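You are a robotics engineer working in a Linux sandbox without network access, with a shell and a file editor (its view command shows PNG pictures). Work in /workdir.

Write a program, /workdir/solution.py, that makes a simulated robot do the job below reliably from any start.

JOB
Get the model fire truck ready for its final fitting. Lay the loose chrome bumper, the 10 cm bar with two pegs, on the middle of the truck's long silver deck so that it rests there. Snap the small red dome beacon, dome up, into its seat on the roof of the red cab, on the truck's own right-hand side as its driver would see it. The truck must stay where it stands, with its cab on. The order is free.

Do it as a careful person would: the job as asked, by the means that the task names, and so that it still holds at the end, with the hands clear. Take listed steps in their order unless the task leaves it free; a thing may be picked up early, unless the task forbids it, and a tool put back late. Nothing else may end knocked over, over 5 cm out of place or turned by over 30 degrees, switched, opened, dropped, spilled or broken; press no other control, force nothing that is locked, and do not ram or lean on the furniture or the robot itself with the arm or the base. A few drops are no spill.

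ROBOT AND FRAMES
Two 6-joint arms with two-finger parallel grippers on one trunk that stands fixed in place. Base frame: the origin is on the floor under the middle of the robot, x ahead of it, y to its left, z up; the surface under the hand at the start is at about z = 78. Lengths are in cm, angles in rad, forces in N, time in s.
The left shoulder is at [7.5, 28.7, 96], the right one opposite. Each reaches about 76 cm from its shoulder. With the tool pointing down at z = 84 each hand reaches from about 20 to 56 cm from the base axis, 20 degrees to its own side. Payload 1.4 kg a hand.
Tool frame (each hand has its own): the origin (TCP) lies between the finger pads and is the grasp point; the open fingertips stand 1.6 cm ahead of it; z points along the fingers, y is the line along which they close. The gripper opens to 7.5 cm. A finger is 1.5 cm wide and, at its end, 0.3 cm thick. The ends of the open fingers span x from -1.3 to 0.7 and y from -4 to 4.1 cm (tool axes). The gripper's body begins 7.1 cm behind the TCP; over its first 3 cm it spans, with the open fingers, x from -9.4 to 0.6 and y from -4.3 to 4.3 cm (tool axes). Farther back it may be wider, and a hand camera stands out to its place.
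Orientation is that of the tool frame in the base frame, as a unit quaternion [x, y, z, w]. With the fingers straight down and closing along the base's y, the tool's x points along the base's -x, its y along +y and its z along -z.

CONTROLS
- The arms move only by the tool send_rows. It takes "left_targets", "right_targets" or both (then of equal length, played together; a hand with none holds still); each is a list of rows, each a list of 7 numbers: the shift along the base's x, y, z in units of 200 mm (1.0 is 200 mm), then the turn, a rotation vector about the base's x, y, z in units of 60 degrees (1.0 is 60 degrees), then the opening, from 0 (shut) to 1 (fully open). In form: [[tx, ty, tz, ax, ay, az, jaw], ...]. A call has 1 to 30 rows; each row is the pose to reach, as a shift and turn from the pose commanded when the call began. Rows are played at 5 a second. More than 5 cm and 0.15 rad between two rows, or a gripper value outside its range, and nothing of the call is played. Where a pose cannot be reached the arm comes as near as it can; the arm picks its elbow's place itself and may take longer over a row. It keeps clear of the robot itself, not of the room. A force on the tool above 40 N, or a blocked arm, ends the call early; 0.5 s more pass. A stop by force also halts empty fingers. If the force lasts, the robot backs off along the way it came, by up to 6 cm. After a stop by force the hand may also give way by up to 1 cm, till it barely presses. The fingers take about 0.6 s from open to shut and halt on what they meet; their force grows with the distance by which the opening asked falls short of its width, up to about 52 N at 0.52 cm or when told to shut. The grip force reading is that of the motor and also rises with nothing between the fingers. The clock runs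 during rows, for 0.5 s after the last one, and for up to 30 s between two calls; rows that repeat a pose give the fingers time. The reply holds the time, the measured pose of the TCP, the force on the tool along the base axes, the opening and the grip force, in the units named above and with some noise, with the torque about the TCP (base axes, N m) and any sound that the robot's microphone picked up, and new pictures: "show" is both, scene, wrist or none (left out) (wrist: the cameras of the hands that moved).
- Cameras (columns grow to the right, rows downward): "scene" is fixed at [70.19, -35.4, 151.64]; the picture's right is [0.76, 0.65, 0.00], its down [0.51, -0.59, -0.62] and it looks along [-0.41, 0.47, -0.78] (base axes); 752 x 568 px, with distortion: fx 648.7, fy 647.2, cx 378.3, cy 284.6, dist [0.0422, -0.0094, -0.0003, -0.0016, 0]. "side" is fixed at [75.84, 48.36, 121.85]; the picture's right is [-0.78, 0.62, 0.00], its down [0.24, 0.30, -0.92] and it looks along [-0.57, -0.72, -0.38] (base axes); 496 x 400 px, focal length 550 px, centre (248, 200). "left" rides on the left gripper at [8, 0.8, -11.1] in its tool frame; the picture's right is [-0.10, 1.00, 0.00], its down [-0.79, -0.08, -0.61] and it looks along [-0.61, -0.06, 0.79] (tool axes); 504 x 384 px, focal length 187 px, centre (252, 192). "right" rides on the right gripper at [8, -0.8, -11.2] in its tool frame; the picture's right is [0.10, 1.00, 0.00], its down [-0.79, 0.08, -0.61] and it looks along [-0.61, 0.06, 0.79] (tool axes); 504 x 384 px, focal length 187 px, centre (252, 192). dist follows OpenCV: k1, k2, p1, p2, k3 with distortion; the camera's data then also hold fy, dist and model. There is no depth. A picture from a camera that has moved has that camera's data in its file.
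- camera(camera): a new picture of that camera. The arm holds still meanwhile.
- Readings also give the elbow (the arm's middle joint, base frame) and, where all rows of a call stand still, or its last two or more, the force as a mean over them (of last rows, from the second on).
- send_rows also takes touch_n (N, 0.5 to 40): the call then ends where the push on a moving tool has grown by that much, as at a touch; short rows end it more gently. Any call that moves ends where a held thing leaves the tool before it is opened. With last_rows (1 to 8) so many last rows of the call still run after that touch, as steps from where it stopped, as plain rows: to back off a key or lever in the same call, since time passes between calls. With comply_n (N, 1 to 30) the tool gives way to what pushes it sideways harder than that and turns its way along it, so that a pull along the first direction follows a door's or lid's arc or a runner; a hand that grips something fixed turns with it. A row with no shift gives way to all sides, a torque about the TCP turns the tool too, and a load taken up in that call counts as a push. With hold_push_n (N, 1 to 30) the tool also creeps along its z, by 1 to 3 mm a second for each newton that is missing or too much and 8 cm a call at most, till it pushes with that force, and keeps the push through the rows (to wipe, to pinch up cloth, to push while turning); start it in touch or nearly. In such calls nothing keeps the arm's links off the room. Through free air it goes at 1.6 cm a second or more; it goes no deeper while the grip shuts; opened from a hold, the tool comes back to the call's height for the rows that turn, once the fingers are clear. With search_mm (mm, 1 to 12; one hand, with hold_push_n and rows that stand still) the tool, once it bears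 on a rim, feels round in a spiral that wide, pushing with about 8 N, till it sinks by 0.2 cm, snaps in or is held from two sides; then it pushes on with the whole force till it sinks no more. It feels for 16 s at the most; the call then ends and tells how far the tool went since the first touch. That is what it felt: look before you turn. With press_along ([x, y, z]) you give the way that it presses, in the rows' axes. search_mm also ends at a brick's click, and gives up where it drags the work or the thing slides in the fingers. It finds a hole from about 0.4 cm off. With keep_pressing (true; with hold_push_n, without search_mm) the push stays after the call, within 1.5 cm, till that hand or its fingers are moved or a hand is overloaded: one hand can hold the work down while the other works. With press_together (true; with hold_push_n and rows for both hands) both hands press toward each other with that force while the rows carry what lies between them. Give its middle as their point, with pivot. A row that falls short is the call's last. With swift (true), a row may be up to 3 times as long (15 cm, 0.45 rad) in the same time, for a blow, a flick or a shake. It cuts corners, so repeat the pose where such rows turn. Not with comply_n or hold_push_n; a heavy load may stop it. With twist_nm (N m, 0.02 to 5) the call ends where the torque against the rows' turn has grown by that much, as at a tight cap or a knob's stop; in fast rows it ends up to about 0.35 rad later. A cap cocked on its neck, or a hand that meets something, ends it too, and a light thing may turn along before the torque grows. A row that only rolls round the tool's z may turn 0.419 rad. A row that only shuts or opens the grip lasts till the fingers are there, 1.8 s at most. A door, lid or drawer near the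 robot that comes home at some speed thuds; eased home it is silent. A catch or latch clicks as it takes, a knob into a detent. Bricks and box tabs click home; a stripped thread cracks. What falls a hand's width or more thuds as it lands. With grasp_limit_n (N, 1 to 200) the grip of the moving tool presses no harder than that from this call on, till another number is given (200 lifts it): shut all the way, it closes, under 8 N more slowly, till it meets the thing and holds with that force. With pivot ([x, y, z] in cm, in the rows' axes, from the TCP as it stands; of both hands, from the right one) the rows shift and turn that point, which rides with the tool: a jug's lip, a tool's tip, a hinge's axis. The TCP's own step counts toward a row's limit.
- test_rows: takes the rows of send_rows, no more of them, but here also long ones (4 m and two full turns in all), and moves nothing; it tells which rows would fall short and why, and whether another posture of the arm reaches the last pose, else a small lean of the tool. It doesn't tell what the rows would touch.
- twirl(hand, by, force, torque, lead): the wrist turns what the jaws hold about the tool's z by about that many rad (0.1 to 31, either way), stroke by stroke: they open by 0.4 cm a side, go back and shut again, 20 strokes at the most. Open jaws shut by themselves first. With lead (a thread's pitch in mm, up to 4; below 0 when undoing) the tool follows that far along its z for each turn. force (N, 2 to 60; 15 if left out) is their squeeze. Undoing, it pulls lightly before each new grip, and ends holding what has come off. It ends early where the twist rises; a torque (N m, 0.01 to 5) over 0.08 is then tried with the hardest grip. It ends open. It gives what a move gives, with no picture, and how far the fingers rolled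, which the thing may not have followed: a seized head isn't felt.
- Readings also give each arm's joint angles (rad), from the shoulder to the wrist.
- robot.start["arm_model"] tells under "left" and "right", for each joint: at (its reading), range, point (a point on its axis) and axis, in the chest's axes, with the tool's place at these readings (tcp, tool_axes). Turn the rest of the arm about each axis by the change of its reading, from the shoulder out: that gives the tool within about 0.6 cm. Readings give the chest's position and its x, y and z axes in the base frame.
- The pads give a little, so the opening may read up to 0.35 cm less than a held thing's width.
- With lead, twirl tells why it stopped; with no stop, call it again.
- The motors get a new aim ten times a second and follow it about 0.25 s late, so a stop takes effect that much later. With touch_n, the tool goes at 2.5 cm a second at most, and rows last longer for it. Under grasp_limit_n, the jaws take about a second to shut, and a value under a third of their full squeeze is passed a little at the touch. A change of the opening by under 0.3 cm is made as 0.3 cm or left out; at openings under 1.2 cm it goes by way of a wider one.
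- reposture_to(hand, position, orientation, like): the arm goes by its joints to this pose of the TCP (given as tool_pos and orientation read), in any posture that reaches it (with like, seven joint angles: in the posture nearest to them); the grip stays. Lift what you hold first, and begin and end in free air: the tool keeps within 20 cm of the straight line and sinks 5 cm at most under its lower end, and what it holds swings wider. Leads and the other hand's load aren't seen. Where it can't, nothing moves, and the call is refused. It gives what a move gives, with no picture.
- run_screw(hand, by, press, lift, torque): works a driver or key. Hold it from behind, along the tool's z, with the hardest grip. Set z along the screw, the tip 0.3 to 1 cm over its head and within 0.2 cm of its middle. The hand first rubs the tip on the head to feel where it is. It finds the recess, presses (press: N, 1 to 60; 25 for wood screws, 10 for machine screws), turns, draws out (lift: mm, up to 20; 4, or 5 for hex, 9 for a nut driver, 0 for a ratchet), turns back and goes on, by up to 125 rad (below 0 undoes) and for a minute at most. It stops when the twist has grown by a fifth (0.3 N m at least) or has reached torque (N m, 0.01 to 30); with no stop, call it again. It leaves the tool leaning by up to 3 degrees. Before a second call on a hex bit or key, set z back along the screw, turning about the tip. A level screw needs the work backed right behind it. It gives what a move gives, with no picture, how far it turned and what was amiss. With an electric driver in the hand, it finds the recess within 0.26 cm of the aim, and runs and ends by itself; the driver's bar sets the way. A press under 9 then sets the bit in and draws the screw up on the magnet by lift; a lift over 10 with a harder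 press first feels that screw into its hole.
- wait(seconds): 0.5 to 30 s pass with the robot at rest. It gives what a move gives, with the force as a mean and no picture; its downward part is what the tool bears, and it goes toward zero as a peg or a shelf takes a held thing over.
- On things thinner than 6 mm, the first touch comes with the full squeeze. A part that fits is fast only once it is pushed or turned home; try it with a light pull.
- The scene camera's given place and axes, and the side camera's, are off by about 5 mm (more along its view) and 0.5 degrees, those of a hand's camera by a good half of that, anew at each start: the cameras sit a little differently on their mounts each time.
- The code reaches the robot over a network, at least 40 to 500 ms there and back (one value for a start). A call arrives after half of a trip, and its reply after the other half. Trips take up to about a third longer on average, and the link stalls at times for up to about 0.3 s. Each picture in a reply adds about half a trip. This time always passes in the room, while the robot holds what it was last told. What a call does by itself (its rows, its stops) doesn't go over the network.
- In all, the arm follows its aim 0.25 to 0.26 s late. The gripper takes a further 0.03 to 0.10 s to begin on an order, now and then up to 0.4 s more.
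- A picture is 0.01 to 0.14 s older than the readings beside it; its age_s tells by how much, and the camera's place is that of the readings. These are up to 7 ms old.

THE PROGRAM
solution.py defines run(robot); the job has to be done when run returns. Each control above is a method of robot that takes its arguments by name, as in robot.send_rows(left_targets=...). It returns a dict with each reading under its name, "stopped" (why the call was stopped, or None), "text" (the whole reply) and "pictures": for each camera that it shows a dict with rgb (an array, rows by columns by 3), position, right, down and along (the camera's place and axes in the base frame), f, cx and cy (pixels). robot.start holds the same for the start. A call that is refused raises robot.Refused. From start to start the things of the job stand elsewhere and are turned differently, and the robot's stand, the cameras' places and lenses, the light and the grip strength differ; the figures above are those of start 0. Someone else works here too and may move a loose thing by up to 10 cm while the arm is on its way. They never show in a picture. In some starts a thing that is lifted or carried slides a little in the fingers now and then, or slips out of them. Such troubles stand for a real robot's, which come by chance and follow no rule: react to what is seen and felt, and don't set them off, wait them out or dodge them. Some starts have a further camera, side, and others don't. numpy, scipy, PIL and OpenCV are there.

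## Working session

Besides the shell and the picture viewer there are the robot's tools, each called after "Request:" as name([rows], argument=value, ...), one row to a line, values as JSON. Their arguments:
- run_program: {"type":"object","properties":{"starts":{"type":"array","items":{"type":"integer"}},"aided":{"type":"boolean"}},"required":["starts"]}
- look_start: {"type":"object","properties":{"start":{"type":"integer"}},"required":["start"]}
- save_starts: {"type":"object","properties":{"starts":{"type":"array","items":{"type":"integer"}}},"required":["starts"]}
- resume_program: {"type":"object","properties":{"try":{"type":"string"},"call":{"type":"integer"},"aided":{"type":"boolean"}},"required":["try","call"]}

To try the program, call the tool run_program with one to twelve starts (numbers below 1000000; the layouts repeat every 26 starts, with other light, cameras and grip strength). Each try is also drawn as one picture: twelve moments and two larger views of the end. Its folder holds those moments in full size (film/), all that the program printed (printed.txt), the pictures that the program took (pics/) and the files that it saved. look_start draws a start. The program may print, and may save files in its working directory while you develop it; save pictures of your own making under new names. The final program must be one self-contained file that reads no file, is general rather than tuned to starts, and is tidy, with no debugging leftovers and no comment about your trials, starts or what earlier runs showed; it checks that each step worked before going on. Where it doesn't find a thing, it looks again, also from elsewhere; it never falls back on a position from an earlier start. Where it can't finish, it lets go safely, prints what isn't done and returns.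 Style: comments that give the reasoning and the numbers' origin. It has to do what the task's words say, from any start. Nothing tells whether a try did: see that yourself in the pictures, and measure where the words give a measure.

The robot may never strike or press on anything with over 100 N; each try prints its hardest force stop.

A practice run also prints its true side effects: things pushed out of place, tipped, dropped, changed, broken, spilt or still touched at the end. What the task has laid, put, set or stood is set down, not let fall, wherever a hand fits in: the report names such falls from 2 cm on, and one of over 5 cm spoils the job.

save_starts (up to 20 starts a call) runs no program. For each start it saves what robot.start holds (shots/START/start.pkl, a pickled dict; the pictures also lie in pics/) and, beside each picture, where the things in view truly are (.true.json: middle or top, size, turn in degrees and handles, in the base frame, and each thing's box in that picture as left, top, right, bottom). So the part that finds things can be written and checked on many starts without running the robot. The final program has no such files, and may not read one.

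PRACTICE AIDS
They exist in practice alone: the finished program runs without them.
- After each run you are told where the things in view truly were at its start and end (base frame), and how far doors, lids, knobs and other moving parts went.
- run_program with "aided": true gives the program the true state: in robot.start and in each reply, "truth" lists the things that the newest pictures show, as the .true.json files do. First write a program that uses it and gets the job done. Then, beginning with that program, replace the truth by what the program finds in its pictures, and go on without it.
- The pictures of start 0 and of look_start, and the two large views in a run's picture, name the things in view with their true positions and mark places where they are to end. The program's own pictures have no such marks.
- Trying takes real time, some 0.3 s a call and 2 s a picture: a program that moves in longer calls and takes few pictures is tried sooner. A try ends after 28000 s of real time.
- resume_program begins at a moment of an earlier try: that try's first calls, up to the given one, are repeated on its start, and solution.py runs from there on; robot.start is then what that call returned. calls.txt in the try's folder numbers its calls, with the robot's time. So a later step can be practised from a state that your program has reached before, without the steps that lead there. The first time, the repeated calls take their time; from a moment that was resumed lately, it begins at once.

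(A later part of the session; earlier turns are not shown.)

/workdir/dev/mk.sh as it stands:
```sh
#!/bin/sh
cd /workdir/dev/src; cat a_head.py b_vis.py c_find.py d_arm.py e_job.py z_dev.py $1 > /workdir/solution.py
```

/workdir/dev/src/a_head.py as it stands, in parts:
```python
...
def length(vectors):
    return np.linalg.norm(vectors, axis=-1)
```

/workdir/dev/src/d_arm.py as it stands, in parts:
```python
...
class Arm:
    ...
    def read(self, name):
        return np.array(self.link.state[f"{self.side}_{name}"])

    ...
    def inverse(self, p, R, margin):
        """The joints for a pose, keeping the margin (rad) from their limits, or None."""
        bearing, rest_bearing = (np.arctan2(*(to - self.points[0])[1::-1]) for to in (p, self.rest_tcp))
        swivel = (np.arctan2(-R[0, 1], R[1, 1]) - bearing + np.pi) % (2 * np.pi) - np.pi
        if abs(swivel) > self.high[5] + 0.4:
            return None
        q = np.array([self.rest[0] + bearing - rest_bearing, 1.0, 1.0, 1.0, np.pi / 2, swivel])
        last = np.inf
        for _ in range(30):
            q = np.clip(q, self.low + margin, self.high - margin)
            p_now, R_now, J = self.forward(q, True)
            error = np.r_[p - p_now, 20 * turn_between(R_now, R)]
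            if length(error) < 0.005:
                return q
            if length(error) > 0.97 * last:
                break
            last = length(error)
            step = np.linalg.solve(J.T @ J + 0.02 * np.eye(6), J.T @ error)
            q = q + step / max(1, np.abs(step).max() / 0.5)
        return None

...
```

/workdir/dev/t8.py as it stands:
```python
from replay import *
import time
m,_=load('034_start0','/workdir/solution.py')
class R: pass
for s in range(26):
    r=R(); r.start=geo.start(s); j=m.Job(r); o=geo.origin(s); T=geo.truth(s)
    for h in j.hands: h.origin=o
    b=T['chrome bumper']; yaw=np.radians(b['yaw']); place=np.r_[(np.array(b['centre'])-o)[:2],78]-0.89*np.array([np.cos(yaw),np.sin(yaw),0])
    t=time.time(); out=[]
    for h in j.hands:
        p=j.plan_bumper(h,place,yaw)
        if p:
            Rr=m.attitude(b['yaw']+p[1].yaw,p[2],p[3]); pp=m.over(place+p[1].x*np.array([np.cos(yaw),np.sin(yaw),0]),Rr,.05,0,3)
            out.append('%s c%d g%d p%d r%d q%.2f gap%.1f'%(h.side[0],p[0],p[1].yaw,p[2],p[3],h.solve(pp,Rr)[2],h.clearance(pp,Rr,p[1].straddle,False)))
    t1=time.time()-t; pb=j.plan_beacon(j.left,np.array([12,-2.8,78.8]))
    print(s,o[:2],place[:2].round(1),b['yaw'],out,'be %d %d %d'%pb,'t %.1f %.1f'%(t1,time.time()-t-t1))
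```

```bash
cd /workdir/dev; cat src/b_vis.py src/c_find.py; cat sh.py replay.py geo.py
```

```text
# ---------------------------------------------------------------- pictures

class View:
    """A picture, freed of distortion, with its camera's place and axes in some frame."""

    def __init__(self, picture):
        self.focal = np.array([picture["f"], picture.get("fy", picture["f"])])
        self.centre = np.array([picture["cx"], picture["cy"]]) - 0.5  # in pixel indices
        rgb = picture["rgb"]
        if "dist" in picture:
            lens = np.diag([*self.focal, 1.0])
            lens[:2, 2] = self.centre
            rgb = cv2.undistort(rgb, lens, np.array(picture["dist"], float))
        self.place = np.array(picture["position"], float)
        axes = np.transpose([picture["right"], picture["down"], picture["along"]])
        self.axes = Rotation.from_matrix(axes).as_matrix()
        self.red, self.green, self.blue = cv2.split(cv2.GaussianBlur(rgb.astype(np.float32), (0, 0), 0.6))
        # Independent of the brightness: about 0.1 on wood and 0.6 on red paint.
        self.redness = (self.red - self.green) / (self.red + self.green + self.blue + 30)
        self.clear = np.ones(rgb.shape[:2], np.float32)  # 0 where the own gripper is in the way

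    def carried(self, axes, shift):
        """The same picture with the camera turned about the origin, then shifted."""
        other = copy.copy(self)
        other.place, other.axes = axes @ self.place + shift, axes @ self.axes
        return other

    def inside(self, axes, origin):
        """The same picture in the frame that has these axes and this origin."""
        return self.carried(axes.T, -axes.T @ origin)

    def project(self, points):
        seen = (points - self.place) @ self.axes
        return seen[..., :2] / np.maximum(seen[..., 2:], 0.01) * self.focal + self.centre

    def ray(self, pixel):
        return self.axes @ np.r_[(pixel - self.centre) / self.focal, 1.0]

    def on_level(self, pixel, z):
        ray = self.ray(pixel)
        return self.place + ray * (z - self.place[2]) / ray[2]

    def read(self, image, pixels, quality=cv2.INTER_LINEAR):
        """The image's values at a two-dimensional array of pixels; 0 outside the picture."""
        return cv2.remap(image, np.clip(pixels, -9, 9999).astype(np.float32), None, quality)

    def sees(self, pixels):
        return self.read(self.clear, pixels) > 0.99

    def behind_truck(self, points, margin):
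        """Which points the truck, grown by the margin, hides or contains."""
        hidden = np.zeros(points.shape[:-1], bool)
        for low, high in TRUCK_BOXES:
            ends = [(side - self.place) / (points - self.place + 1e-9) for side in (low - margin, high + margin)]
            enter, leave = np.minimum(*ends).max(-1), np.maximum(*ends).min(-1)
            hidden |= (enter < leave) & (enter < 1) & (leave > 0)
        return hidden


def level_grid(centre, half, step, yaw=0.0):
    """Points on a level square; the first index runs along its x, the second along its y."""
    ticks = np.arange(-round(half / step), round(half / step) + 1) * step
    x, y = np.meshgrid(ticks, ticks, indexing="ij")
    return np.stack([x, y, np.zeros_like(x)], -1) @ turn(UP * yaw).T + centre


def box_mean(image, step, x, y):
    """For each cell of a level grid, the mean over the box that spans x and y (cm) from it."""
    reach = int(np.ceil(np.abs([*x, *y]).max() / step))
    cells = np.arange(-reach, reach + 1) * step
    across, along = (np.clip(np.minimum(cells - low, high - cells) / step + 0.5, 0, 1) for low, high in (x, y))
    return cv2.sepFilter2D(image, -1, along / along.sum(), across / across.sum(), borderType=cv2.BORDER_CONSTANT)


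def outline(view, corners, spacing):
    """Points along a chain of corners, and the normals of their picture. They point outward
    where the chain runs clockwise in the picture."""
    run = np.r_[0, np.cumsum(length(np.diff(corners, axis=0)))]
    stations = np.arange(spacing / 2, run[-1], spacing)
    points, ahead = (np.column_stack([np.interp(s, run, c) for c in corners.T]) for s in (stations, stations + 0.01))
    step = view.project(ahead) - view.project(points)
    return points, np.column_stack([step[:, 1], -step[:, 0]]) / (length(step)[:, None] + 1e-9)


def find_edges(view, image, points, normals, reach):
    """Where, within reach (px) along each normal, the image falls most steeply.
    Gives the pixels, which of them could be seen and which of them are real edges."""
    pixels = view.project(points)
    offsets = np.arange(-reach - 1, reach + 1.1, 0.5)
    lines = pixels[:, None] + offsets[None, :, None] * normals[:, None]
    values = view.read(image, lines, cv2.INTER_CUBIC)
    fall, offsets = values[:, :-2] - values[:, 2:], offsets[1:-1]
    best = 1 + np.argmax((fall * np.exp(-0.5 * (offsets / reach) ** 2))[:, 1:-1], axis=1)
    before, peak, after = (fall[np.arange(len(best)), best + k] for k in (-1, 0, 1))
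    between = np.clip(0.5 * (before - after) / np.minimum(before - 2 * peak + after, -1e-3), -1, 1)
    seen = view.sees(lines).all(axis=1)
    # 8 grey levels a pixel stand well above the cameras' grain.
    return pixels + (offsets[best] + 0.5 * between)[:, None] * normals, seen, seen & (peak > 8)


def nudged(view, pivot, by):
    """The view with its camera shifted by by[:3] and turned about the pivot by by[3:]."""
    axes = turn(by[3:])
    return view.carried(axes, pivot - axes @ pivot + by[:3])


def fit_edges(view, outlines, pivot, slack, reaches, guess=np.zeros(6)):
    """Move the camera till the model's outlines lie on the picture's edges.

    outlines(view) lists (image, points, normals), each image being high inside. slack is how far
    the camera may be off: three shifts (cm) and three turns about the pivot (rad); guess is in
    units of it. Gives the moved view and, for each outline, how many of its points could be seen
    and how many of them fit within a pixel."""
    by = guess.copy()
    for reach in reaches:
        now = nudged(view, pivot, by * slack)
        parts = [(points, normals, *find_edges(now, image, points, normals, reach))
                 for image, points, normals in outlines(now)]
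        points, normals, edges, _, real = map(np.concatenate, zip(*parts))

        def misses(by):
            return ((nudged(view, pivot, by * slack).project(points[real]) - edges[real]) * normals[real]).sum(axis=1)

        slopes = np.column_stack([(misses(by + 0.01 * unit) - misses(by)) / 0.01 for unit in np.eye(6)])
        for _ in range(3):
            miss = misses(by)
            weighted = slopes.T / (1 + (miss / (0.3 * reach)) ** 2)  # stray edges count little
            by -= np.linalg.solve(weighted @ slopes + np.eye(6), weighted @ miss + by)
    now = nudged(view, pivot, by * slack)
    return now, [(seen.sum(), (real & (np.abs(((now.project(points) - edges) * normals).sum(axis=1)) < 1)).sum())
                 for points, normals, edges, seen, real in parts]


# ---------------------------------------------------------------- the truck

def roof_points():
    """First the arch at the cab's open back, from left to right, then the rings' round fronts."""
    arch = sorted((side * half, ROOF_REAR, z) for z, half, _, _ in ROOF_RINGS for side in (-1, 1))
    fronts = [(half * np.cos(angle), start + (front - start) * np.sin(angle), z)
              for z, half, start, front in ROOF_RINGS for angle in np.linspace(0, np.pi, 25)]
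    return np.array(arch + fronts)


ROOF = roof_points()


def truck_outlines(view):
    """The red roof's silhouette and the silver deck's rim, which stands out in the blue channel."""
    hull = cv2.convexHull(view.project(ROOF).astype(np.float32), returnPoints=False)[:, 0]
    chain = []
    for here, there in zip(hull, np.roll(hull, -1)):  # across the back, follow the arch
        chain += range(here, there, np.sign(there - here)) if max(here, there) < 2 * len(ROOF_RINGS) else [here]
    roof = outline(view, ROOF[chain + chain[:1]], 0.25)

    def edge(side, start, end, *others):
        """Of the plate's upper and lower edge and the others, the outermost as the camera sees it."""
        x, z = max([(side * DECK_HALF, DECK_Z), (side * DECK_HALF, DECK_Z - DECK_PLATE), *others],
                   key=lambda at: side * (at[0] - view.place[0]) / (view.place[2] - at[1]))
        return [x, start, z], [x, end, z]

    rim = outline(view, np.array([*edge(1, DECK_FRONT, DECK_REAR), *edge(-1, DECK_REAR, LEDGE_REAR)]), 0.6)
    ledge = outline(view, np.array(edge(-1, LEDGE_REAR, DECK_FRONT, (LEDGE_X, LEDGE_Z))), 0.6)
    return [(view.red - view.green, *roof), (view.blue, *map(np.vstack, zip(rim, ledge)))]


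def find_truck(view):
    """Search a view in the base frame for a silver oblong with a red roof ahead of it.
    Gives the score (1 for a perfect match), the frame's origin and its yaw."""
    step, centre = 0.5, np.array([45.0, 0, 0])  # the middle of the arms' working range
    red = np.clip((view.redness - 0.25) / 0.2, 0, 1)
    # Silver is colourless and among the brightest things in the blue channel.
    silver = np.clip(1.5 * view.blue / np.percentile(view.blue, 90) - 0.5, 0, 1)
    silver *= np.clip((view.blue / (view.red + 1) - 0.55) / 0.15, 0, 1)

    def best_at(yaw):
        grid = level_grid(centre, 60, step, yaw)
        roof = view.read(red, view.project(grid + UP * ROOF_RINGS[1][0]))
        deck = view.read(silver, view.project(grid + UP * DECK_Z))
        along = (DECK_REAR, DECK_FRONT)
        beside = np.maximum(*(box_mean(deck, step, x, along) for x in ((-7, -5.3), (5.3, 7))))
        behind = box_mean(deck, step, (-4.5, 4.5), (DECK_REAR - 3, DECK_REAR - 1))
        body = box_mean(deck, step, (-4.5, 4.5), along) - 0.7 * beside - 0.1 * behind
        cab = box_mean(roof, step, (-3.5, 3.5), (-4.2, 3.4)) - 0.3 * box_mean(roof, step, (-3.5, 3.5), (-7, -4.8))
        score = np.sqrt(np.maximum(body, 0) * np.maximum(cab, 0))
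        cell = np.unravel_index(score.argmax(), score.shape)
        return score[cell], grid[cell], yaw

    rough = max(map(best_at, np.radians(np.arange(-180, 180, 6))), key=lambda found: found[0])
    return max(map(best_at, rough[2] + np.radians(np.arange(-4, 4.1, 1))), key=lambda found: found[0])


def align_with_truck(view, pivot, slack):
    """The view with its camera's true pose in the truck's frame, or None if the truck won't fit.

    A narrowing random search first finds a pose where the outlines part what is red or silver
    from what is not; that brings the edges within reach of the fine fit."""
    (_, *roof), (_, *deck) = truck_outlines(view)
    # The cowl and the pillars are red too, but thin: opening the image leaves the roof alone.
    broad = cv2.morphologyEx(view.redness, cv2.MORPH_OPEN, cv2.getStructuringElement(cv2.MORPH_ELLIPSE, (9, 9)))
    parts = ((broad / 0.3, *roof), (np.log(view.blue + 20) / 0.5, *deck))
    chance, best = np.random.default_rng(0), np.zeros((30, 6))
    for spread, gap in ((1.0, 6), (0.5, 5), (0.25, 4), (0.12, 3), (0.06, 2.5)):
        tries = np.vstack([best, np.repeat(best, 40, axis=0) + spread * chance.standard_normal((1200, 6))])
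        shifts, turns = (tries * slack)[:, None, :3], turn((tries * slack)[:, 3:])
        score = -0.5 * (tries ** 2).sum(axis=1)
        for image, points, normals in parts:
            image = cv2.GaussianBlur(image, (0, 0), gap / 2)
            pixels = view.project((points[::2] - pivot - shifts) @ turns + pivot)
            inner, outer = pixels - gap * normals[::2], pixels + gap * normals[::2]
            contrast = np.clip(view.read(image, inner) - view.read(image, outer), -1, 1)
            score += (contrast * view.sees(inner) * view.sees(outer)).sum(axis=1)
        best = tries[np.argsort(-score)[:30]]
    fitted, counts = fit_edges(view, truck_outlines, pivot, slack, (3, 3, 2, 2, 2, 2), best[0])
    (roof_seen, roof_fits), (deck_seen, deck_fits) = counts
    # A true pose explains nearly all of the roof's outline, a false one about a third by chance.
    return fitted if roof_fits >= 0.55 * roof_seen and roof_fits + deck_fits >= 0.5 * max(roof_seen + deck_seen, 100) else None


def finger_outlines(view, width):
    """Both fingers' outlines in the tool's frame; they are darker than what lies behind."""
    finger = FINGER + [0, width / 2, 0]
    dark = -np.maximum(np.maximum(view.red, view.green), view.blue)
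    return [(dark, *outline(view, chain, 0.2)) for chain in (finger, finger[::-1] * [1, -1, 1])]


def mask_gripper(view, width):
    """Mark the fingers and the body behind them in a view that is in the tool's frame."""
    view.clear = view.clear.copy()
    finger = np.vstack([FINGER, [[0.7, 3.2, -5.5], [-6.5, 0, -5.5]]]) + [0, width / 2, 0]
    body = np.array(list(itertools.product((-9.4, 0.6), (-5.5, 5.5), (-6.5, -10.0))))
    for part in (finger, finger * [1, -1, 1], body):
        hull = cv2.convexHull(view.project(part).round().astype(np.int32))
        cv2.fillConvexPoly(view.clear, hull, 0)
    view.clear = cv2.erode(view.clear, np.ones((3, 3)))


# ---------------------------------------------------------------- the loose parts

def find_bumper(view, centre, half, level):
    """Search a square of a level surface for the cream strip: an even, bright oblong that is
    darker all round and has chrome at both ends. Gives the score, the place and the yaw."""
    step = 0.2
    light = np.log(view.red + view.green + 40)
    x, y = STRIP_HALF
    middle = np.r_[centre[:2], level + BAR_HEIGHT]

    def best_at(yaw, middle, half):
        grid = level_grid(middle, half + 5, step, yaw)
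        pixels = view.project(grid)
        image = view.read(light, pixels)
        body = (0.1 - x, x - 0.1), (0.1 - y, y - 0.1)
        strip = box_mean(image, step, *body)
        uneven = np.sqrt(np.maximum(box_mean(image ** 2, step, *body) - strip ** 2, 0))
        rises = np.array([strip - box_mean(image, step, *box) for box in (
            ((x + 0.1, x + 0.5), (-y, y)), ((-x - 0.5, -x - 0.1), (-y, y)),
            ((-x, x), (y + 0.1, y + 1.5)), ((-x, x), (-y - 1.5, -y - 0.1)))]).clip(max=0.8)
        score = 0.5 * rises.mean(axis=0) + rises.min(axis=0) - uneven
        whole = box_mean(view.sees(pixels).astype(np.float32), step, (-1, 1), (-y - 1, y + 1)) > 0.97
        score[~whole | (length(grid - middle) > half)] = -1
        if level == TABLE:
            cells = score > 0
            score[cells] = np.where(view.behind_truck(grid[cells], 0.3), -1, score[cells])
        cell = np.unravel_index(score.argmax(), score.shape)
        return score[cell], grid[cell], yaw

    _, middle, yaw = max((best_at(yaw, middle, half) for yaw in np.radians(np.arange(0, 180, 9))), key=lambda f: f[0])
    score, middle, yaw = max((best_at(yaw + by, middle, 1) for by in np.radians(np.arange(-6, 7, 2))), key=lambda f: f[0])
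    return score, middle - UP * BAR_HEIGHT, yaw


def measure_bumper(view, place, yaw):
    """From close by: the strip's edges give the bumper's place at the level of place, and the pegs
    tell its two long sides apart. Gives place and yaw, or None if the strip won't fit."""
    light = view.red + view.green
    cream = light - 1.2 * view.blue  # low on chrome, even where it gleams
    corners = np.column_stack([STRIP_HALF * [[1, 1], [1, -1], [-1, -1], [-1, 1], [1, 1]], np.full(5, BAR_HEIGHT)])
    fitted, [(seen, fits)] = fit_edges(view.inside(turn(UP * yaw), place), lambda v: [(cream, *outline(v, corners, 0.15))],
                                       np.zeros(3), np.array([0.3, 0.3, 0.2, 0.03, 0.03, 0.05]), (5, 4, 3, 2, 2))
    if fits < 0.55 * max(seen, 60):
        return None
    axes = view.axes @ fitted.axes.T
    yaw = np.arctan2(axes[1, 0], axes[0, 0])
    place = view.on_level(fitted.project(BAR_HEIGHT * UP), place[2] + BAR_HEIGHT) - BAR_HEIGHT * UP

    def pegs(side):
        lines = np.array([[(side * x, y + aside, PEG_Z) for x in np.linspace(1.3, PEG_END - 0.2, 12) for y in (-PEG_Y, PEG_Y)]
                          for aside in (-0.4, 0, 0.4)])
        pixels = fitted.project(lines)
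        left, middle, right = view.read(light, pixels)
        return (np.minimum(np.abs(middle - left), np.abs(middle - right)) * view.sees(pixels).all(axis=0)).mean()

    return place, yaw + (np.pi if pegs(-1) > pegs(1) else 0)


def find_beacons(view, centre, half):
    """Red spots of the dome's size that stand alone on the table within half of centre:
    a list of (score, place of the dome), the likeliest first."""
    step = 0.1
    grid = level_grid(np.r_[centre[:2], TABLE + DOME_Z], half + 1.5, step)
    pixels = view.project(grid)
    image = view.read(view.redness, pixels)
    spot = cv2.GaussianBlur(image, (0, 0), 0.18 / step)
    ring = cv2.circle(np.zeros((27, 27), np.uint8), (13, 13), 13, 1)  # 1.3 cm round the middle
    score = spot - cv2.dilate(spot, ring)
    score[~view.sees(pixels) | (length((grid - centre)[..., :2]) > half)] = 0
    peaks = (score > 0.06) & (score == cv2.dilate(score, np.ones((15, 15))))
    peaks[peaks] = ~view.behind_truck(grid[peaks], 0.6)
    return sorted(zip(score[peaks], grid[peaks]), key=lambda found: -found[0])


def measure_dome(view, place, reach):
    """The middle pixel of the red spot within reach (cm) of place, or None if it is no dome."""
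    zoom, scale = 4, view.focal[0] / ((place - view.place) @ view.axes[:, 2])  # px per cm there
    half = int((reach + DOME_WIDTH) * scale * zoom)
    pixels = view.project(place) + np.moveaxis(np.mgrid[-half:half + 1, -half:half + 1][::-1], 0, -1) / zoom
    red = view.read(view.redness, pixels, cv2.INTER_CUBIC) > 0.3  # halfway between wood and red paint
    spots = []
    for contour in cv2.findContours(red.astype(np.uint8), cv2.RETR_EXTERNAL, cv2.CHAIN_APPROX_NONE)[0]:
        moments = cv2.moments(cv2.convexHull(contour))  # the hull fills in the highlights
        width = 2 * np.sqrt(moments["m00"] / np.pi) / (scale * zoom)
        if 0.6 * DOME_WIDTH < width < 1.6 * DOME_WIDTH:
            spots.append(np.array([moments["m10"], moments["m01"]]) / moments["m00"] - half)
    nearest = min(spots, key=length, default=None)
    return None if nearest is None else view.project(place) + nearest / zoom


# usage: sh.py run n[:crop] ...   crop: f(ull) z(oom at tips) m(edium)
import sys,pickle,cv2,numpy as np,glob
run=glob.glob('/workdir/runs/'+sys.argv[1]+'*')[0]; L=pickle.load(open(run+'/log.pkl','rb')); ims=[]
for a in sys.argv[2:]:
    n,k=(a.split(':')+['f'])[:2]; p=list(L[int(n)-1][1]['pictures'].values())[0]; im=cv2.imdecode(p['rgb'],1)
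    if k=='z': im=im[140:200,215:295]
    if k=='m': im=im[95:230,165:345]
    im=cv2.resize(im,(400,300),interpolation=cv2.INTER_CUBIC if k!='f' else cv2.INTER_AREA); ims.append(cv2.putText(im,n,(3,15),0,.5,(255,255,0)))
while len(ims)%3 and len(ims)>3: ims.append(ims[0]*0)
cv2.imwrite('/workdir/dev/m.png',np.vstack([np.hstack(ims[i:i+3]) for i in range(0,len(ims),3)])[...,::-1])
# replay a logged run with its own solution.py; usage: from replay import *; m,robot=load('034_start0')
import pickle,glob,cv2,numpy as np,types,os,sys
sys.path.insert(0,'/workdir/dev')
import geo
class Fake:
    class Refused(Exception): pass
    def __init__(s,start,log): s.start,s.log,s.n=start,log,0
    def __getattr__(s,name):
        def f(**kw):
            c,st=s.log[s.n]; s.n+=1
            assert c==name,(c,name,s.n)
            r=dict(st); r['pictures']={k:dict(v,rgb=cv2.imdecode(v['rgb'],1)) for k,v in st['pictures'].items()}
            return r
        return f
def load(run,src=None):
    d='/workdir/runs/'+run; log=pickle.load(open(d+'/log.pkl','rb'))
    s=int(run.split('start')[1])
    start=pickle.load(open(d+'/start.pkl','rb')) if os.path.exists(d+'/start.pkl') else geo.start(s)
    m=types.ModuleType('m'); os.makedirs('/tmp/rp',exist_ok=True); os.chdir('/tmp/rp')
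    exec(compile(open(src or d+'/solution.py').read(),'sol','exec'),m.__dict__)
    m.SAVE=False
    return m,Fake(start,log)
import pickle, json, glob, numpy as np, cv2
from scipy.spatial.transform import Rotation as Rot
from scipy.optimize import least_squares
np.set_printoptions(precision=2,suppress=True,linewidth=200)
class Cam:
    def __init__(s,d,shift=(0,0,0)):
        s.rgb=d['rgb']; s.p=np.array(d['position'],float)-np.array(shift,float)
        s.R=Rot.from_matrix(np.array([d['right'],d['down'],d['along']]).T).as_matrix()
        s.f=np.array([d['f'],d.get('fy',d['f'])]); s.c=np.array([d['cx'],d['cy']])-.5
        s.dist=np.array(d.get('dist',np.zeros(5)),float); s.p0=s.p.copy(); s.R0=s.R.copy()
    def proj(s,P,p=None,R=None):
        q=(np.asarray(P)-(s.p if p is None else p))@(s.R if R is None else R)
        z=np.maximum(q[...,2],1e-3); x=q[...,0]/z; y=q[...,1]/z
        if s.dist.any():
            k1,k2,p1,p2,k3=s.dist; r2=np.minimum(x*x+y*y,1.5); g=1+r2*(k1+r2*(k2+r2*k3))
            x,y=x*g+2*p1*x*y+p2*(r2+2*x*x), y*g+p1*(r2+2*y*y)+2*p2*x*y
        return np.stack([x,y],-1)*s.f+s.c
    def ray(s,uv):
        uv=np.asarray(uv,float); K=np.array([[s.f[0],0,s.c[0]],[0,s.f[1],s.c[1]],[0,0,1]])
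        n=cv2.undistortPoints(uv.reshape(-1,1,2),K,s.dist).reshape(uv.shape)
        d=np.concatenate([n,np.ones(n.shape[:-1]+(1,))],-1)@s.R.T
        return d/np.linalg.norm(d,axis=-1,keepdims=True)
    def onz(s,uv,z):
        d=s.ray(uv); return s.p+d*((z-s.p[2])/d[...,2])[...,None]
    def warp(s,P,img=None,interp=cv2.INTER_CUBIC):
        uv=s.proj(P).astype(np.float32); h,w=s.rgb.shape[:2]
        ok=(uv[...,0]>1)&(uv[...,0]<w-2)&(uv[...,1]>1)&(uv[...,1]<h-2)&(((P-s.p)@s.R[:,2])>0)
        return cv2.remap(s.rgb if img is None else img,uv[...,0],uv[...,1],interp),ok
def truth(s):
    T={}
    for f in glob.glob(f'/workdir/shots/{s}/pics/*.true.json'):
        for t in json.load(open(f))['things']: T[t['name']]=t
    return T
def origin(s):
    c=truth(s%26)['truck cab']['centre']; return np.array([round(c[0]/5)*5,round((c[1]-4.8)/5)*5+4.8,0])
def start(s): return pickle.load(open(f'/workdir/shots/{s}/start.pkl','rb'))
X0,X1,Y0,Y1,RES=-9,45,-70,45,.1
GX,GY=np.meshgrid(np.arange(X0,X1,RES),np.arange(Y0,Y1,RES),indexing='ij')
GRID=np.stack([GX,GY,np.full_like(GX,78.)],-1)
def hp(im,a=1.0,b=8):
    g=np.log(im.astype(np.float32)+12)
    return cv2.GaussianBlur(g,(0,0),a)-cv2.GaussianBlur(g,(0,0),b)

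ZMAT=78.26
def heights():
    G=GRID.copy(); G[...,2]=np.where((GX>14.6)&(GY<27.2)&(GY>-49.5),ZMAT,78.); return G
def hit_box(p,P,lo,hi):
    d=P-p; 
    with np.errstate(all='ignore'):
        a=(np.array(lo)-p)/d; b=(np.array(hi)-p)/d
    t0=np.minimum(a,b).max(-1); t1=np.maximum(a,b).min(-1)
    return (t0<t1)&(t0<1)&(t1>0)
def table_mask(c,P,im,ok,bump=None):
    m=ok&(P[...,0]>-6)&~hit_box(c.p,P,[-6,-42,77],[6,-5,85.8])&~hit_box(c.p,P,[-6,-9,77],[6,6.5,88.3])
    m&=(P[...,0]<38)&(P[...,1]<30)&(P[...,1]>-56)
    if bump is not None: m&=np.hypot(P[...,0]-bump[0],P[...,1]-bump[1])>7
    m&=np.hypot(P[...,0]-12,P[...,1]+2.8)>1.8
    g=cv2.GaussianBlur(im.astype(np.float32),(0,0),1.5); v=g.max(-1)
    if m.sum()<10: return m
    ref=np.percentile(v[m],75)
    bad=(v<.5*ref)|((g[...,0]<1.03*g[...,2])&(g[...,2]<1.3*g[...,0])&((v<.62*ref)|(v>1.35*ref)))
    bad=cv2.morphologyEx(bad.astype(np.uint8),cv2.MORPH_OPEN,np.ones((5,5)))
    return m&~(cv2.dilate(bad,np.ones((13,13)))>0)
def nblur(g,m,s):
    m=m.astype(np.float32); return cv2.GaussianBlur(g*m[...,None],(0,0),s)/(cv2.GaussianBlur(m,(0,0),s)[...,None]+1e-4)
def feat(g,m,a): return nblur(g,m,a)-nblur(g,m,3*a+3)
def align(c,T,TM,levels=((4,8),(2,4),(2,2),(1,1.2)),bump=None,its=6,maxd=1e9):
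    H=heights(); L=np.log(c.rgb.astype(np.float32)+12)
    for st,sig in levels:
        P=H[::st,::st]; t=cv2.GaussianBlur(T,(0,0),st*.4)[::st,::st] if st>1 else T
        for it in range(its):
            Ls=L
            g,ok=c.warp(P,Ls)
            if it in (0,3):
                im,_=c.warp(P); m=table_mask(c,P,im,ok,bump)&TM[::st,::st]&(np.linalg.norm(P-c.p,axis=-1)<maxd)
                if m.sum()<300: return -1,m
                ft=feat(t,m,sig/st); me=cv2.erode(m.astype(np.uint8),np.ones((3,3)))>0
                gx=np.gradient(ft,axis=0)[me]/(RES*st); gy=np.gradient(ft,axis=1)[me]/(RES*st); Q=P[me]; ft=ft[me]
            fi=feat(g,m&ok,sig/st)[me]
            gain=(fi*ft).sum()/(ft*ft).sum(); gain=np.clip(gain,.4,1.6); r=fi-gain*ft
            d=Q-c.p; D=np.zeros((len(Q),3,6)); D[:,:,:3]=np.eye(3)
            for k in range(3): D[:,:,3+k]=np.cross(np.eye(3)[k],d)
            D=D-d[:,:,None]/d[:,2][:,None,None]*D[:,2:3,:]
            J=gain*(gx[:,:,None]*D[:,None,0,:]+gy[:,:,None]*D[:,None,1,:])
            sc=1.5*np.median(abs(r))+1e-5; w=1/(1+((r*r).mean(1)/(3*sc)**2))
            J=J.reshape(-1,6); r=r.reshape(-1); w=np.repeat(w,3)
            A=(J*w[:,None]).T@J; dx=np.linalg.solve(A+1e-6*np.diag(np.diag(A)),J.T@(w*r))
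            c.p=c.p+dx[:3]; c.R=Rot.from_rotvec(dx[3:]).as_matrix()@c.R
            if np.abs(D@dx).mean()<.002 and it>0: break
    w=w.reshape(-1,3)
    return float((w*fi*ft).sum()/np.sqrt((w*fi*fi).sum()*(w*ft*ft).sum())),m
def scene_cams():
    T,TM,C=pickle.load(open('/workdir/dev/ortho.pkl','rb')); out=[]
    for s,(p,R,q) in C.items():
        c=Cam(start(s)['pictures']['scene'],origin(s)); c.p,c.R,c.q,c.s=p,R,q,s
        c.bump=np.array(truth(s%26)['chrome bumper']['centre'])-origin(s); out.append(c)
    return out
def plane(x0,x1,y0,y1,z,res):
    a,b=np.meshgrid(np.arange(x0,x1,res),np.arange(y0,y1,res),indexing='ij'); return np.stack([a,b,np.full_like(a,z)],-1)
def ticks(im,x0,y0,res,step=1,col=(0,255,255)):
    im=np.ascontiguousarray(np.clip(im,0,255).astype(np.uint8)); h,w=im.shape[:2]
    for y in np.arange(np.ceil(y0/step)*step,y0+w*res,step):
        u=int(round((y-y0)/res)); cv2.line(im,(u,0),(u,6),col); cv2.putText(im,f'{y:g}',(u-6,17),0,.35,col)
    for x in np.arange(np.ceil(x0/step)*step,x0+h*res,step):
        v=int(round((x-x0)/res)); cv2.line(im,(0,v),(6,v),col); cv2.putText(im,f'{x:g}',(8,v+4),0,.35,col)
    return im
def show(im): cv2.imwrite('/workdir/dev/m.png',np.clip(im,0,255).astype(np.uint8)[...,::-1])
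def hand_align(c,T,TM,bump,tries=((0,0,0),(2,0,0),(-2,0,0),(0,2,0),(0,-2,0),(3,3,0),(-3,3,0),(3,-3,0),(-3,-3,0))):
    best=(-2,c.p,c.R); p0,R0=c.p.copy(),c.R.copy()
    for w in tries:
        c.p=p0.copy(); c.R=Rot.from_rotvec(np.radians(w)).as_matrix()@R0
        try: q,m=align(c,T,TM,((6,14),(4,8),(3,4),(2,2)),bump,its=8,maxd=55)
        except Exception: continue
        if q>best[0]: best=(q,c.p,c.R)
        if q>.85: break
    _,c.p,c.R=best
    c.q,m=align(c,T,TM,((1,1.5),),bump,its=4,maxd=50)
    return c.q
def build(cs):
    H=heights(); S=np.zeros(H.shape,np.float32); W=np.zeros(H.shape[:2],np.float32)
    for c in cs:
        im,ok=c.warp(H); m=table_mask(c,H,im,ok,c.bump); g=np.log(im.astype(np.float32)+12)
        w=np.minimum(cv2.distanceTransform(m.astype(np.uint8),cv2.DIST_L2,3)/30,1)
        S+=(g-nblur(g,m,40))*w[...,None]; W+=w
    return S/(W[...,None]+1e-6),W>.2
```

```bash
cd /workdir/dev; sed -i "s/h.solve(pp,Rr)\[2\]/(h.solve(pp,Rr,0.06) if h.solve(pp,Rr,0.06) is not None else [0,0,-1])[2]/" t8.py; time python3 t8.py
```

```text
0 [40.   4.8] [ 11.6 -15.8] 105.0 ['l c66 g180 p32 r0 q0.74 gap0.7', 'r c8 g-90 p8 r0 q0.89 gap4.3'] be 18 -55 21 t 0.2 0.3
1 [45.   9.8] [ 10.4 -19.3] 9.0 ['r c28 g0 p20 r0 q0.80 gap2.3'] be 24 -55 27 t 0.3 0.5
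2 [40.   9.8] [ 12.8 -17.9] 147.0 ['l c82 g90 p20 r20 q0.77 gap1.7', 'r c12 g-90 p12 r0 q0.79 gap3.6'] be 12 -55 15 t 0.3 0.2
3 [40.   9.8] [ 12.3 -14.9] -123.0 ['r c20 g180 p12 r0 q0.92 gap1.5'] be 12 -55 15 t 0.3 0.2
4 [45.   9.8] [ 10.1 -35. ] 24.0 ['r c3 g-90 p0 r0 q0.83 gap1.3'] be 24 -55 27 t 0.2 0.5
5 [40.  14.8] [ 11.6 -23.9] 76.0 ['l c85 g-90 p24 r-12 q0.60 gap1.3', 'r c8 g-90 p8 r0 q0.83 gap4.2'] be 7 -50 9 t 0.2 0.1
6 [45.   9.8] [ 12.7 -36.4] -3.0 ['r c12 g90 p0 r-4 q0.85 gap3.1'] be 24 -55 27 t 0.4 0.6
7 [45.  14.8] [ 11.9 -13.6] -93.0 ['r c60 g180 p40 r0 q0.67 gap2.1'] be 20 -50 24 t 0.4 0.4
8 [45.   9.8] [ 11.4 -14.9] -8.0 ['l c85 g-90 p36 r12 q0.75 gap1.2', 'r c32 g90 p32 r0 q0.83 gap1.8'] be 24 -55 27 t 0.4 0.5
9 [40.  14.8] [ 12.8 -27.4] 139.0 ['l c111 g-90 p4 r-24 q0.44 gap1.9', 'r c8 g-90 p8 r0 q0.83 gap4.0'] be 7 -50 9 t 0.3 0.1
10 [45.   9.8] [ 13.  -20.3] 146.0 ['r c24 g-90 p24 r0 q0.86 gap1.8'] be 24 -55 27 t 0.3 0.5
11 [40.  14.8] [ 10.7 -33.7] -30.0 ['l c157 g-90 p40 r24 q0.60 gap0.5', 'r c0 g90 p0 r0 q1.01 gap2.0'] be 7 -50 9 t 0.3 0.1
12 [45.   9.8] [  8.4 -33. ] 10.0 ['r c16 g0 p8 r0 q0.83 gap3.2'] be 24 -55 27 t 0.2 0.5
13 [40.   9.8] [ 10.9 -16.2] 161.0 ['l c60 g90 p36 r8 q0.81 gap2.2', 'r c12 g-90 p12 r0 q0.90 gap1.8'] be 12 -55 15 t 0.2 0.2
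14 [45.   9.8] [ 11.9 -36.2] -155.0 ['r c12 g90 p12 r0 q0.82 gap2.7'] be 24 -55 27 t 0.3 0.6
15 [40.   4.8] [ 13.2 -18.6] 148.0 ['l c122 g90 p40 r24 q0.69 gap3.1', 'r c8 g-90 p8 r0 q0.84 gap4.2'] be 18 -55 21 t 0.3 0.3
16 [45.   9.8] [ 12.8 -30.1] -149.0 ['r c20 g180 p12 r0 q0.93 gap2.2'] be 24 -55 27 t 0.3 0.5
17 [50.  14.8] [ 13.7 -27.2] 173.0 ['r c72 g-90 p36 r-12 q0.81 gap2.3'] be 39 -50 33 t 0.6 0.8
18 [40.   9.8] [ 13.2 -30.7] 152.0 ['r c0 g-90 p0 r0 q0.79 gap4.6'] be 12 -55 15 t 0.4 0.2
19 [40.   4.8] [ 12.5 -34.1] -173.0 ['r c0 g90 p0 r0 q1.19 gap3.7'] be 18 -55 21 t 0.3 0.3
20 [45.  14.8] [ 12.1 -34.8] 124.0 ['r c16 g-90 p16 r0 q0.97 gap3.0'] be 20 -50 24 t 0.3 0.4
21 [45.  14.8] [ 12.6 -30.1] 5.0 ['r c28 g90 p4 r-8 q0.85 gap2.2'] be 20 -50 24 t 0.5 0.4
22 [45.   9.8] [ 11.3 -25. ] -63.0 ['r c16 g90 p16 r0 q0.96 gap2.4'] be 24 -55 27 t 0.3 0.5
23 [45.  14.8] [ 11.6 -34.9] 20.0 ['r c12 g-90 p0 r4 q0.87 gap2.1'] be 20 -50 24 t 0.3 0.4
24 [40.  14.8] [ 12.2 -31.2] -5.0 ['l c107 g-90 p40 r16 q0.73 gap1.0', 'r c0 g90 p0 r0 q0.95 gap3.1'] be 7 -50 9 t 0.5 0.1
25 [40.   4.8] [ 12.  -22.1] -110.0 ['r c4 g90 p4 r0 q0.92 gap4.8'] be 18 -55 21 t 0.2 0.3
real	0m18.185s
user	0m18.200s
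sys	0m0.100s
```

```bash
cd /workdir/dev; python3 - <<'E'
import re
s=open('src/d_arm.py').read()
s=s.replace("""        last = np.inf
        for _ in range(30):""","""        last = np.inf
        for count in range(30):""").replace("if length(error) > 0.97 * last:","if length(error) > 0.97 * last and count > 4:")
open('src/d_arm.py','w').write(s)
E
./mk.sh; sed -i "s/h.solve(pp,Rr,0.06)/h.solve(pp,Rr)/g" t8.py; python3 t8.py | grep -c 'q-1'
```

```text
0
```

Request:
run_program(starts=[0,1,7,17], aided=true)

```text
start 0: the program ran to its end; ended at 187 s after 114 calls; force stops 0; side effects: none; picture: runs/042_start0/film.png
truly, at the start (base frame, cm): chrome bumper middle [51.4, -10.1, 79.4], turned 105.0 degrees; truck deck top [40.2, -13.8, 83.8], turned -90.0 degrees; truck cab middle [40.0, 4.8, 83.8], turned -90.0 degrees; front left wheel middle [35.8, 2.5, 80.1], turned to -0.0 degrees (shut 0.0, open 360.0); boom rest middle [40.0, -2.7, 85.1], turned -90.0 degrees; model fire truck middle [39.9, -12.9, 82.1], turned -90.0 degrees; rear left wheel middle [36.5, -25.4, 80.1], turned to -0.0 degrees (shut 0.0, open 360.0); front right wheel middle [44.2, 2.5, 80.1], turned to -0.0 degrees (shut 0.0, open 360.0); rear right wheel middle [43.4, -25.4, 80.1], turned to -0.0 degrees (shut 0.0, open 360.0); roof beacon middle [52.0, 2.0, 78.6], turned -90.0 degrees
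truly, at the end (base frame, cm): chrome bumper middle [40.7, -15.2, 85.0], turned -180.0 degrees; truck deck top [40.2, -15.1, 83.8], turned -90.0 degrees; truck cab middle [40.0, 3.3, 83.8], turned -90.0 degrees; rear left wheel middle [36.5, -26.7, 80.1], turned to 23.1 degrees (shut 0.0, open 360.0); rear right wheel middle [43.4, -26.7, 80.1], turned to 32.6 degrees (shut 0.0, open 360.0); model fire truck middle [39.9, -14.2, 82.1], turned -90.0 degrees; boom rest middle [40.0, -3.9, 85.1], turned -90.0 degrees; clothes peg leg middle [57.1, 54.0, 79.0], turned to -0.0 degrees (shut 0.0, open 14.0); clothes peg middle [57.0, 53.5, 78.4], turned -95.0 degrees
truly, parts that move: front left wheel turns from 0 (shut) to 360 (open) degrees: -0 at the start, -0 to 28.7 on the way, 28.5 at the end; rear left wheel turns from 0 (shut) to 360 (open) degrees: -0 at the start, -0 to 23.1 on the way, 23.1 at the end; front right wheel turns from 0 (shut) to 360 (open) degrees: -0 at the start, -0 to 27.9 on the way, 27.7 at the end; rear right wheel turns from 0 (shut) to 360 (open) degrees: -0 at the start, -0 to 33.7 on the way, 32.6 at the end; clothes peg leg turns from 0 (shut) to 14 (open) degrees: -0 at the start, -0 to -0 on the way, -0 at the end
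NOT DONE seat_beacon the beacon doesn't snap in
   #80 heard: thud

start 1: the program ran to its end; ended at 148 s after 77 calls; force stops 0; side effects: none; picture: runs/042_start1/film.png
truly, at the start (base frame, cm): chrome bumper middle [56.3, -9.4, 79.2], turned 9.0 degrees; truck deck top [45.2, -8.8, 83.8], turned -90.0 degrees; truck cab middle [45.0, 9.8, 83.8], turned -90.0 degrees; front left wheel middle [40.8, 7.5, 80.1], turned to -0.0 degrees (shut 0.0, open 360.0); rear left wheel middle [41.5, -20.4, 80.1], turned to -0.0 degrees (shut 0.0, open 360.0); boom rest middle [45.0, 2.3, 85.1], turned -90.0 degrees; model fire truck middle [44.9, -7.9, 82.1], turned -90.0 degrees; front right wheel middle [49.2, 7.5, 80.1], turned to -0.0 degrees (shut 0.0, open 360.0); rear right wheel middle [48.4, -20.4, 80.1], turned to -0.0 degrees (shut 0.0, open 360.0); roof beacon middle [57.0, 7.0, 78.6], turned -90.0 degrees
truly, at the end (base frame, cm): chrome bumper middle [53.3, -5.3, 79.2], turned 3.0 degrees; truck deck top [45.2, -9.0, 83.8], turned -90.0 degrees; truck cab middle [45.1, 9.3, 83.8], turned -90.0 degrees; rear left wheel middle [41.6, -20.6, 80.1], turned to 5.6 degrees (shut 0.0, open 360.0); rear right wheel middle [48.5, -20.6, 80.1], turned to 5.7 degrees (shut 0.0, open 360.0); roof beacon middle [47.8, 9.7, 87.7], turned -61.0 degrees; front left wheel middle [40.8, 7.3, 80.1], turned to 5.5 degrees (shut 0.0, open 360.0)
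truly, parts that move: front left wheel turns from 0 (shut) to 360 (open) degrees: -0 at the start, -0 to 5.9 on the way, 5.5 at the end; rear left wheel turns from 0 (shut) to 360 (open) degrees: -0 at the start, -0 to 5.6 on the way, 5.6 at the end; front right wheel turns from 0 (shut) to 360 (open) degrees: -0 at the start, -0 to 6 on the way, 5.6 at the end; rear right wheel turns from 0 (shut) to 360 (open) degrees: -0 at the start, -0 to 6.1 on the way, 5.7 at the end; boom turns from 0 (shut) to 45 (open) degrees: 0 at the start, 0 to 0 on the way, 0 at the end
   #58 heard: snap
   #60 heard: pop
NOT DONE lay_bumper the bumper is not where it was

start 7: the program ran to its end; ended at 141 s after 89 calls; force stops 0; side effects: none; picture: runs/042_start7/film.png
truly, at the start (base frame, cm): chrome bumper middle [56.9, 0.3, 79.4], turned -93.0 degrees; truck deck top [45.2, -3.8, 83.8], turned -90.0 degrees; truck cab middle [45.0, 14.8, 83.8], turned -90.0 degrees; front left wheel middle [40.8, 12.5, 80.1], turned to -0.0 degrees (shut 0.0, open 360.0); boom rest middle [45.0, 7.4, 85.1], turned -90.0 degrees; front right wheel middle [49.2, 12.5, 80.1], turned to -0.0 degrees (shut 0.0, open 360.0); model fire truck middle [44.9, -2.9, 82.1], turned -90.0 degrees; rear left wheel middle [41.5, -15.4, 80.1], turned to -0.0 degrees (shut 0.0, open 360.0); roof beacon middle [57.0, 12.0, 78.6], turned -90.0 degrees; rear right wheel middle [48.4, -15.4, 80.1], turned to -0.0 degrees (shut 0.0, open 360.0); wax tin middle [65.5, -43.0, 78.7], turned -90.0 degrees
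truly, at the end (base frame, cm): chrome bumper middle [56.9, 0.3, 79.4], turned -93.0 degrees; truck deck top [45.2, -3.6, 83.8], turned -90.0 degrees; truck cab middle [44.9, 14.7, 83.8], turned -90.0 degrees; rear left wheel middle [41.6, -15.2, 80.1], turned to -6.3 degrees (shut 0.0, open 360.0); roof beacon middle [47.5, 15.1, 87.7], turned -71.0 degrees; front left wheel middle [40.7, 12.7, 80.1], turned to -5.0 degrees (shut 0.0, open 360.0); rear right wheel middle [48.5, -15.2, 80.1], turned to -5.5 degrees (shut 0.0, open 360.0); boom rest middle [45.0, 7.5, 85.1], turned -90.0 degrees; front right wheel middle [49.2, 12.7, 80.1], turned to -5.5 degrees (shut 0.0, open 360.0)
truly, parts that move: front left wheel turns from 0 (shut) to 360 (open) degrees: -0 at the start, -5.2 to -0 on the way, -5 at the end; front right wheel turns from 0 (shut) to 360 (open) degrees: -0 at the start, -5.5 to -0 on the way, -5.5 at the end; rear left wheel turns from 0 (shut) to 360 (open) degrees: -0 at the start, -6.3 to -0 on the way, -6.3 at the end; rear right wheel turns from 0 (shut) to 360 (open) degrees: -0 at the start, -5.6 to -0 on the way, -5.5 at the end
   #69 heard: snap
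   #71 heard: pop
   #72 heard: snap
NOT DONE lay_bumper the bumper is out of reach

start 17: the program ran to its end; ended at 181 s after 99 calls; force stops 0; side effects: chrome bumper was let fall 3 cm into its place; picture: runs/042_start17/film.png
truly, at the start (base frame, cm): chrome bumper middle [62.8, -12.3, 79.2], turned 173.0 degrees; truck deck top [50.2, -3.8, 83.8], turned -90.0 degrees; truck cab middle [50.0, 14.8, 83.8], turned -90.0 degrees; front left wheel middle [45.8, 12.5, 80.1], turned to -0.0 degrees (shut 0.0, open 360.0); boom rest middle [50.0, 7.3, 85.1], turned -90.0 degrees; model fire truck middle [49.9, -2.9, 82.1], turned -90.0 degrees; front right wheel middle [54.2, 12.5, 80.1], turned to -0.0 degrees (shut 0.0, open 360.0); roof beacon middle [62.0, 12.0, 78.6], turned -90.0 degrees; rear left wheel middle [46.5, -15.4, 80.1], turned to -0.0 degrees (shut 0.0, open 360.0); rear right wheel middle [53.4, -15.4, 80.1], turned to -0.0 degrees (shut 0.0, open 360.0)
truly, at the end (base frame, cm): chrome bumper middle [63.2, -11.9, 79.3], turned 151.0 degrees; truck deck top [50.2, -4.0, 83.8], turned -90.0 degrees; truck cab middle [49.7, 14.7, 83.8], turned -88.0 degrees; rear left wheel middle [46.6, -15.6, 80.1], turned to 5.6 degrees (shut 0.0, open 360.0); rear right wheel middle [53.5, -15.6, 80.1], turned to 4.5 degrees (shut 0.0, open 360.0)
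truly, parts that move: front left wheel turns from 0 (shut) to 360 (open) degrees: -0 at the start, -5.6 to -0 on the way, -5.5 at the end; front right wheel turns from 0 (shut) to 360 (open) degrees: -0 at the start, -5.7 to 8.4 on the way, 4.9 at the end; rear left wheel turns from 0 (shut) to 360 (open) degrees: -0 at the start, -5.7 to 5.6 on the way, 5.6 at the end; rear right wheel turns from 0 (shut) to 360 (open) degrees: -0 at the start, -5.7 to 8.1 on the way, 4.5 at the end
NOT DONE seat_beacon the roof can't be made out
NOT DONE lay_bumper the bumper is not in the fingers
```

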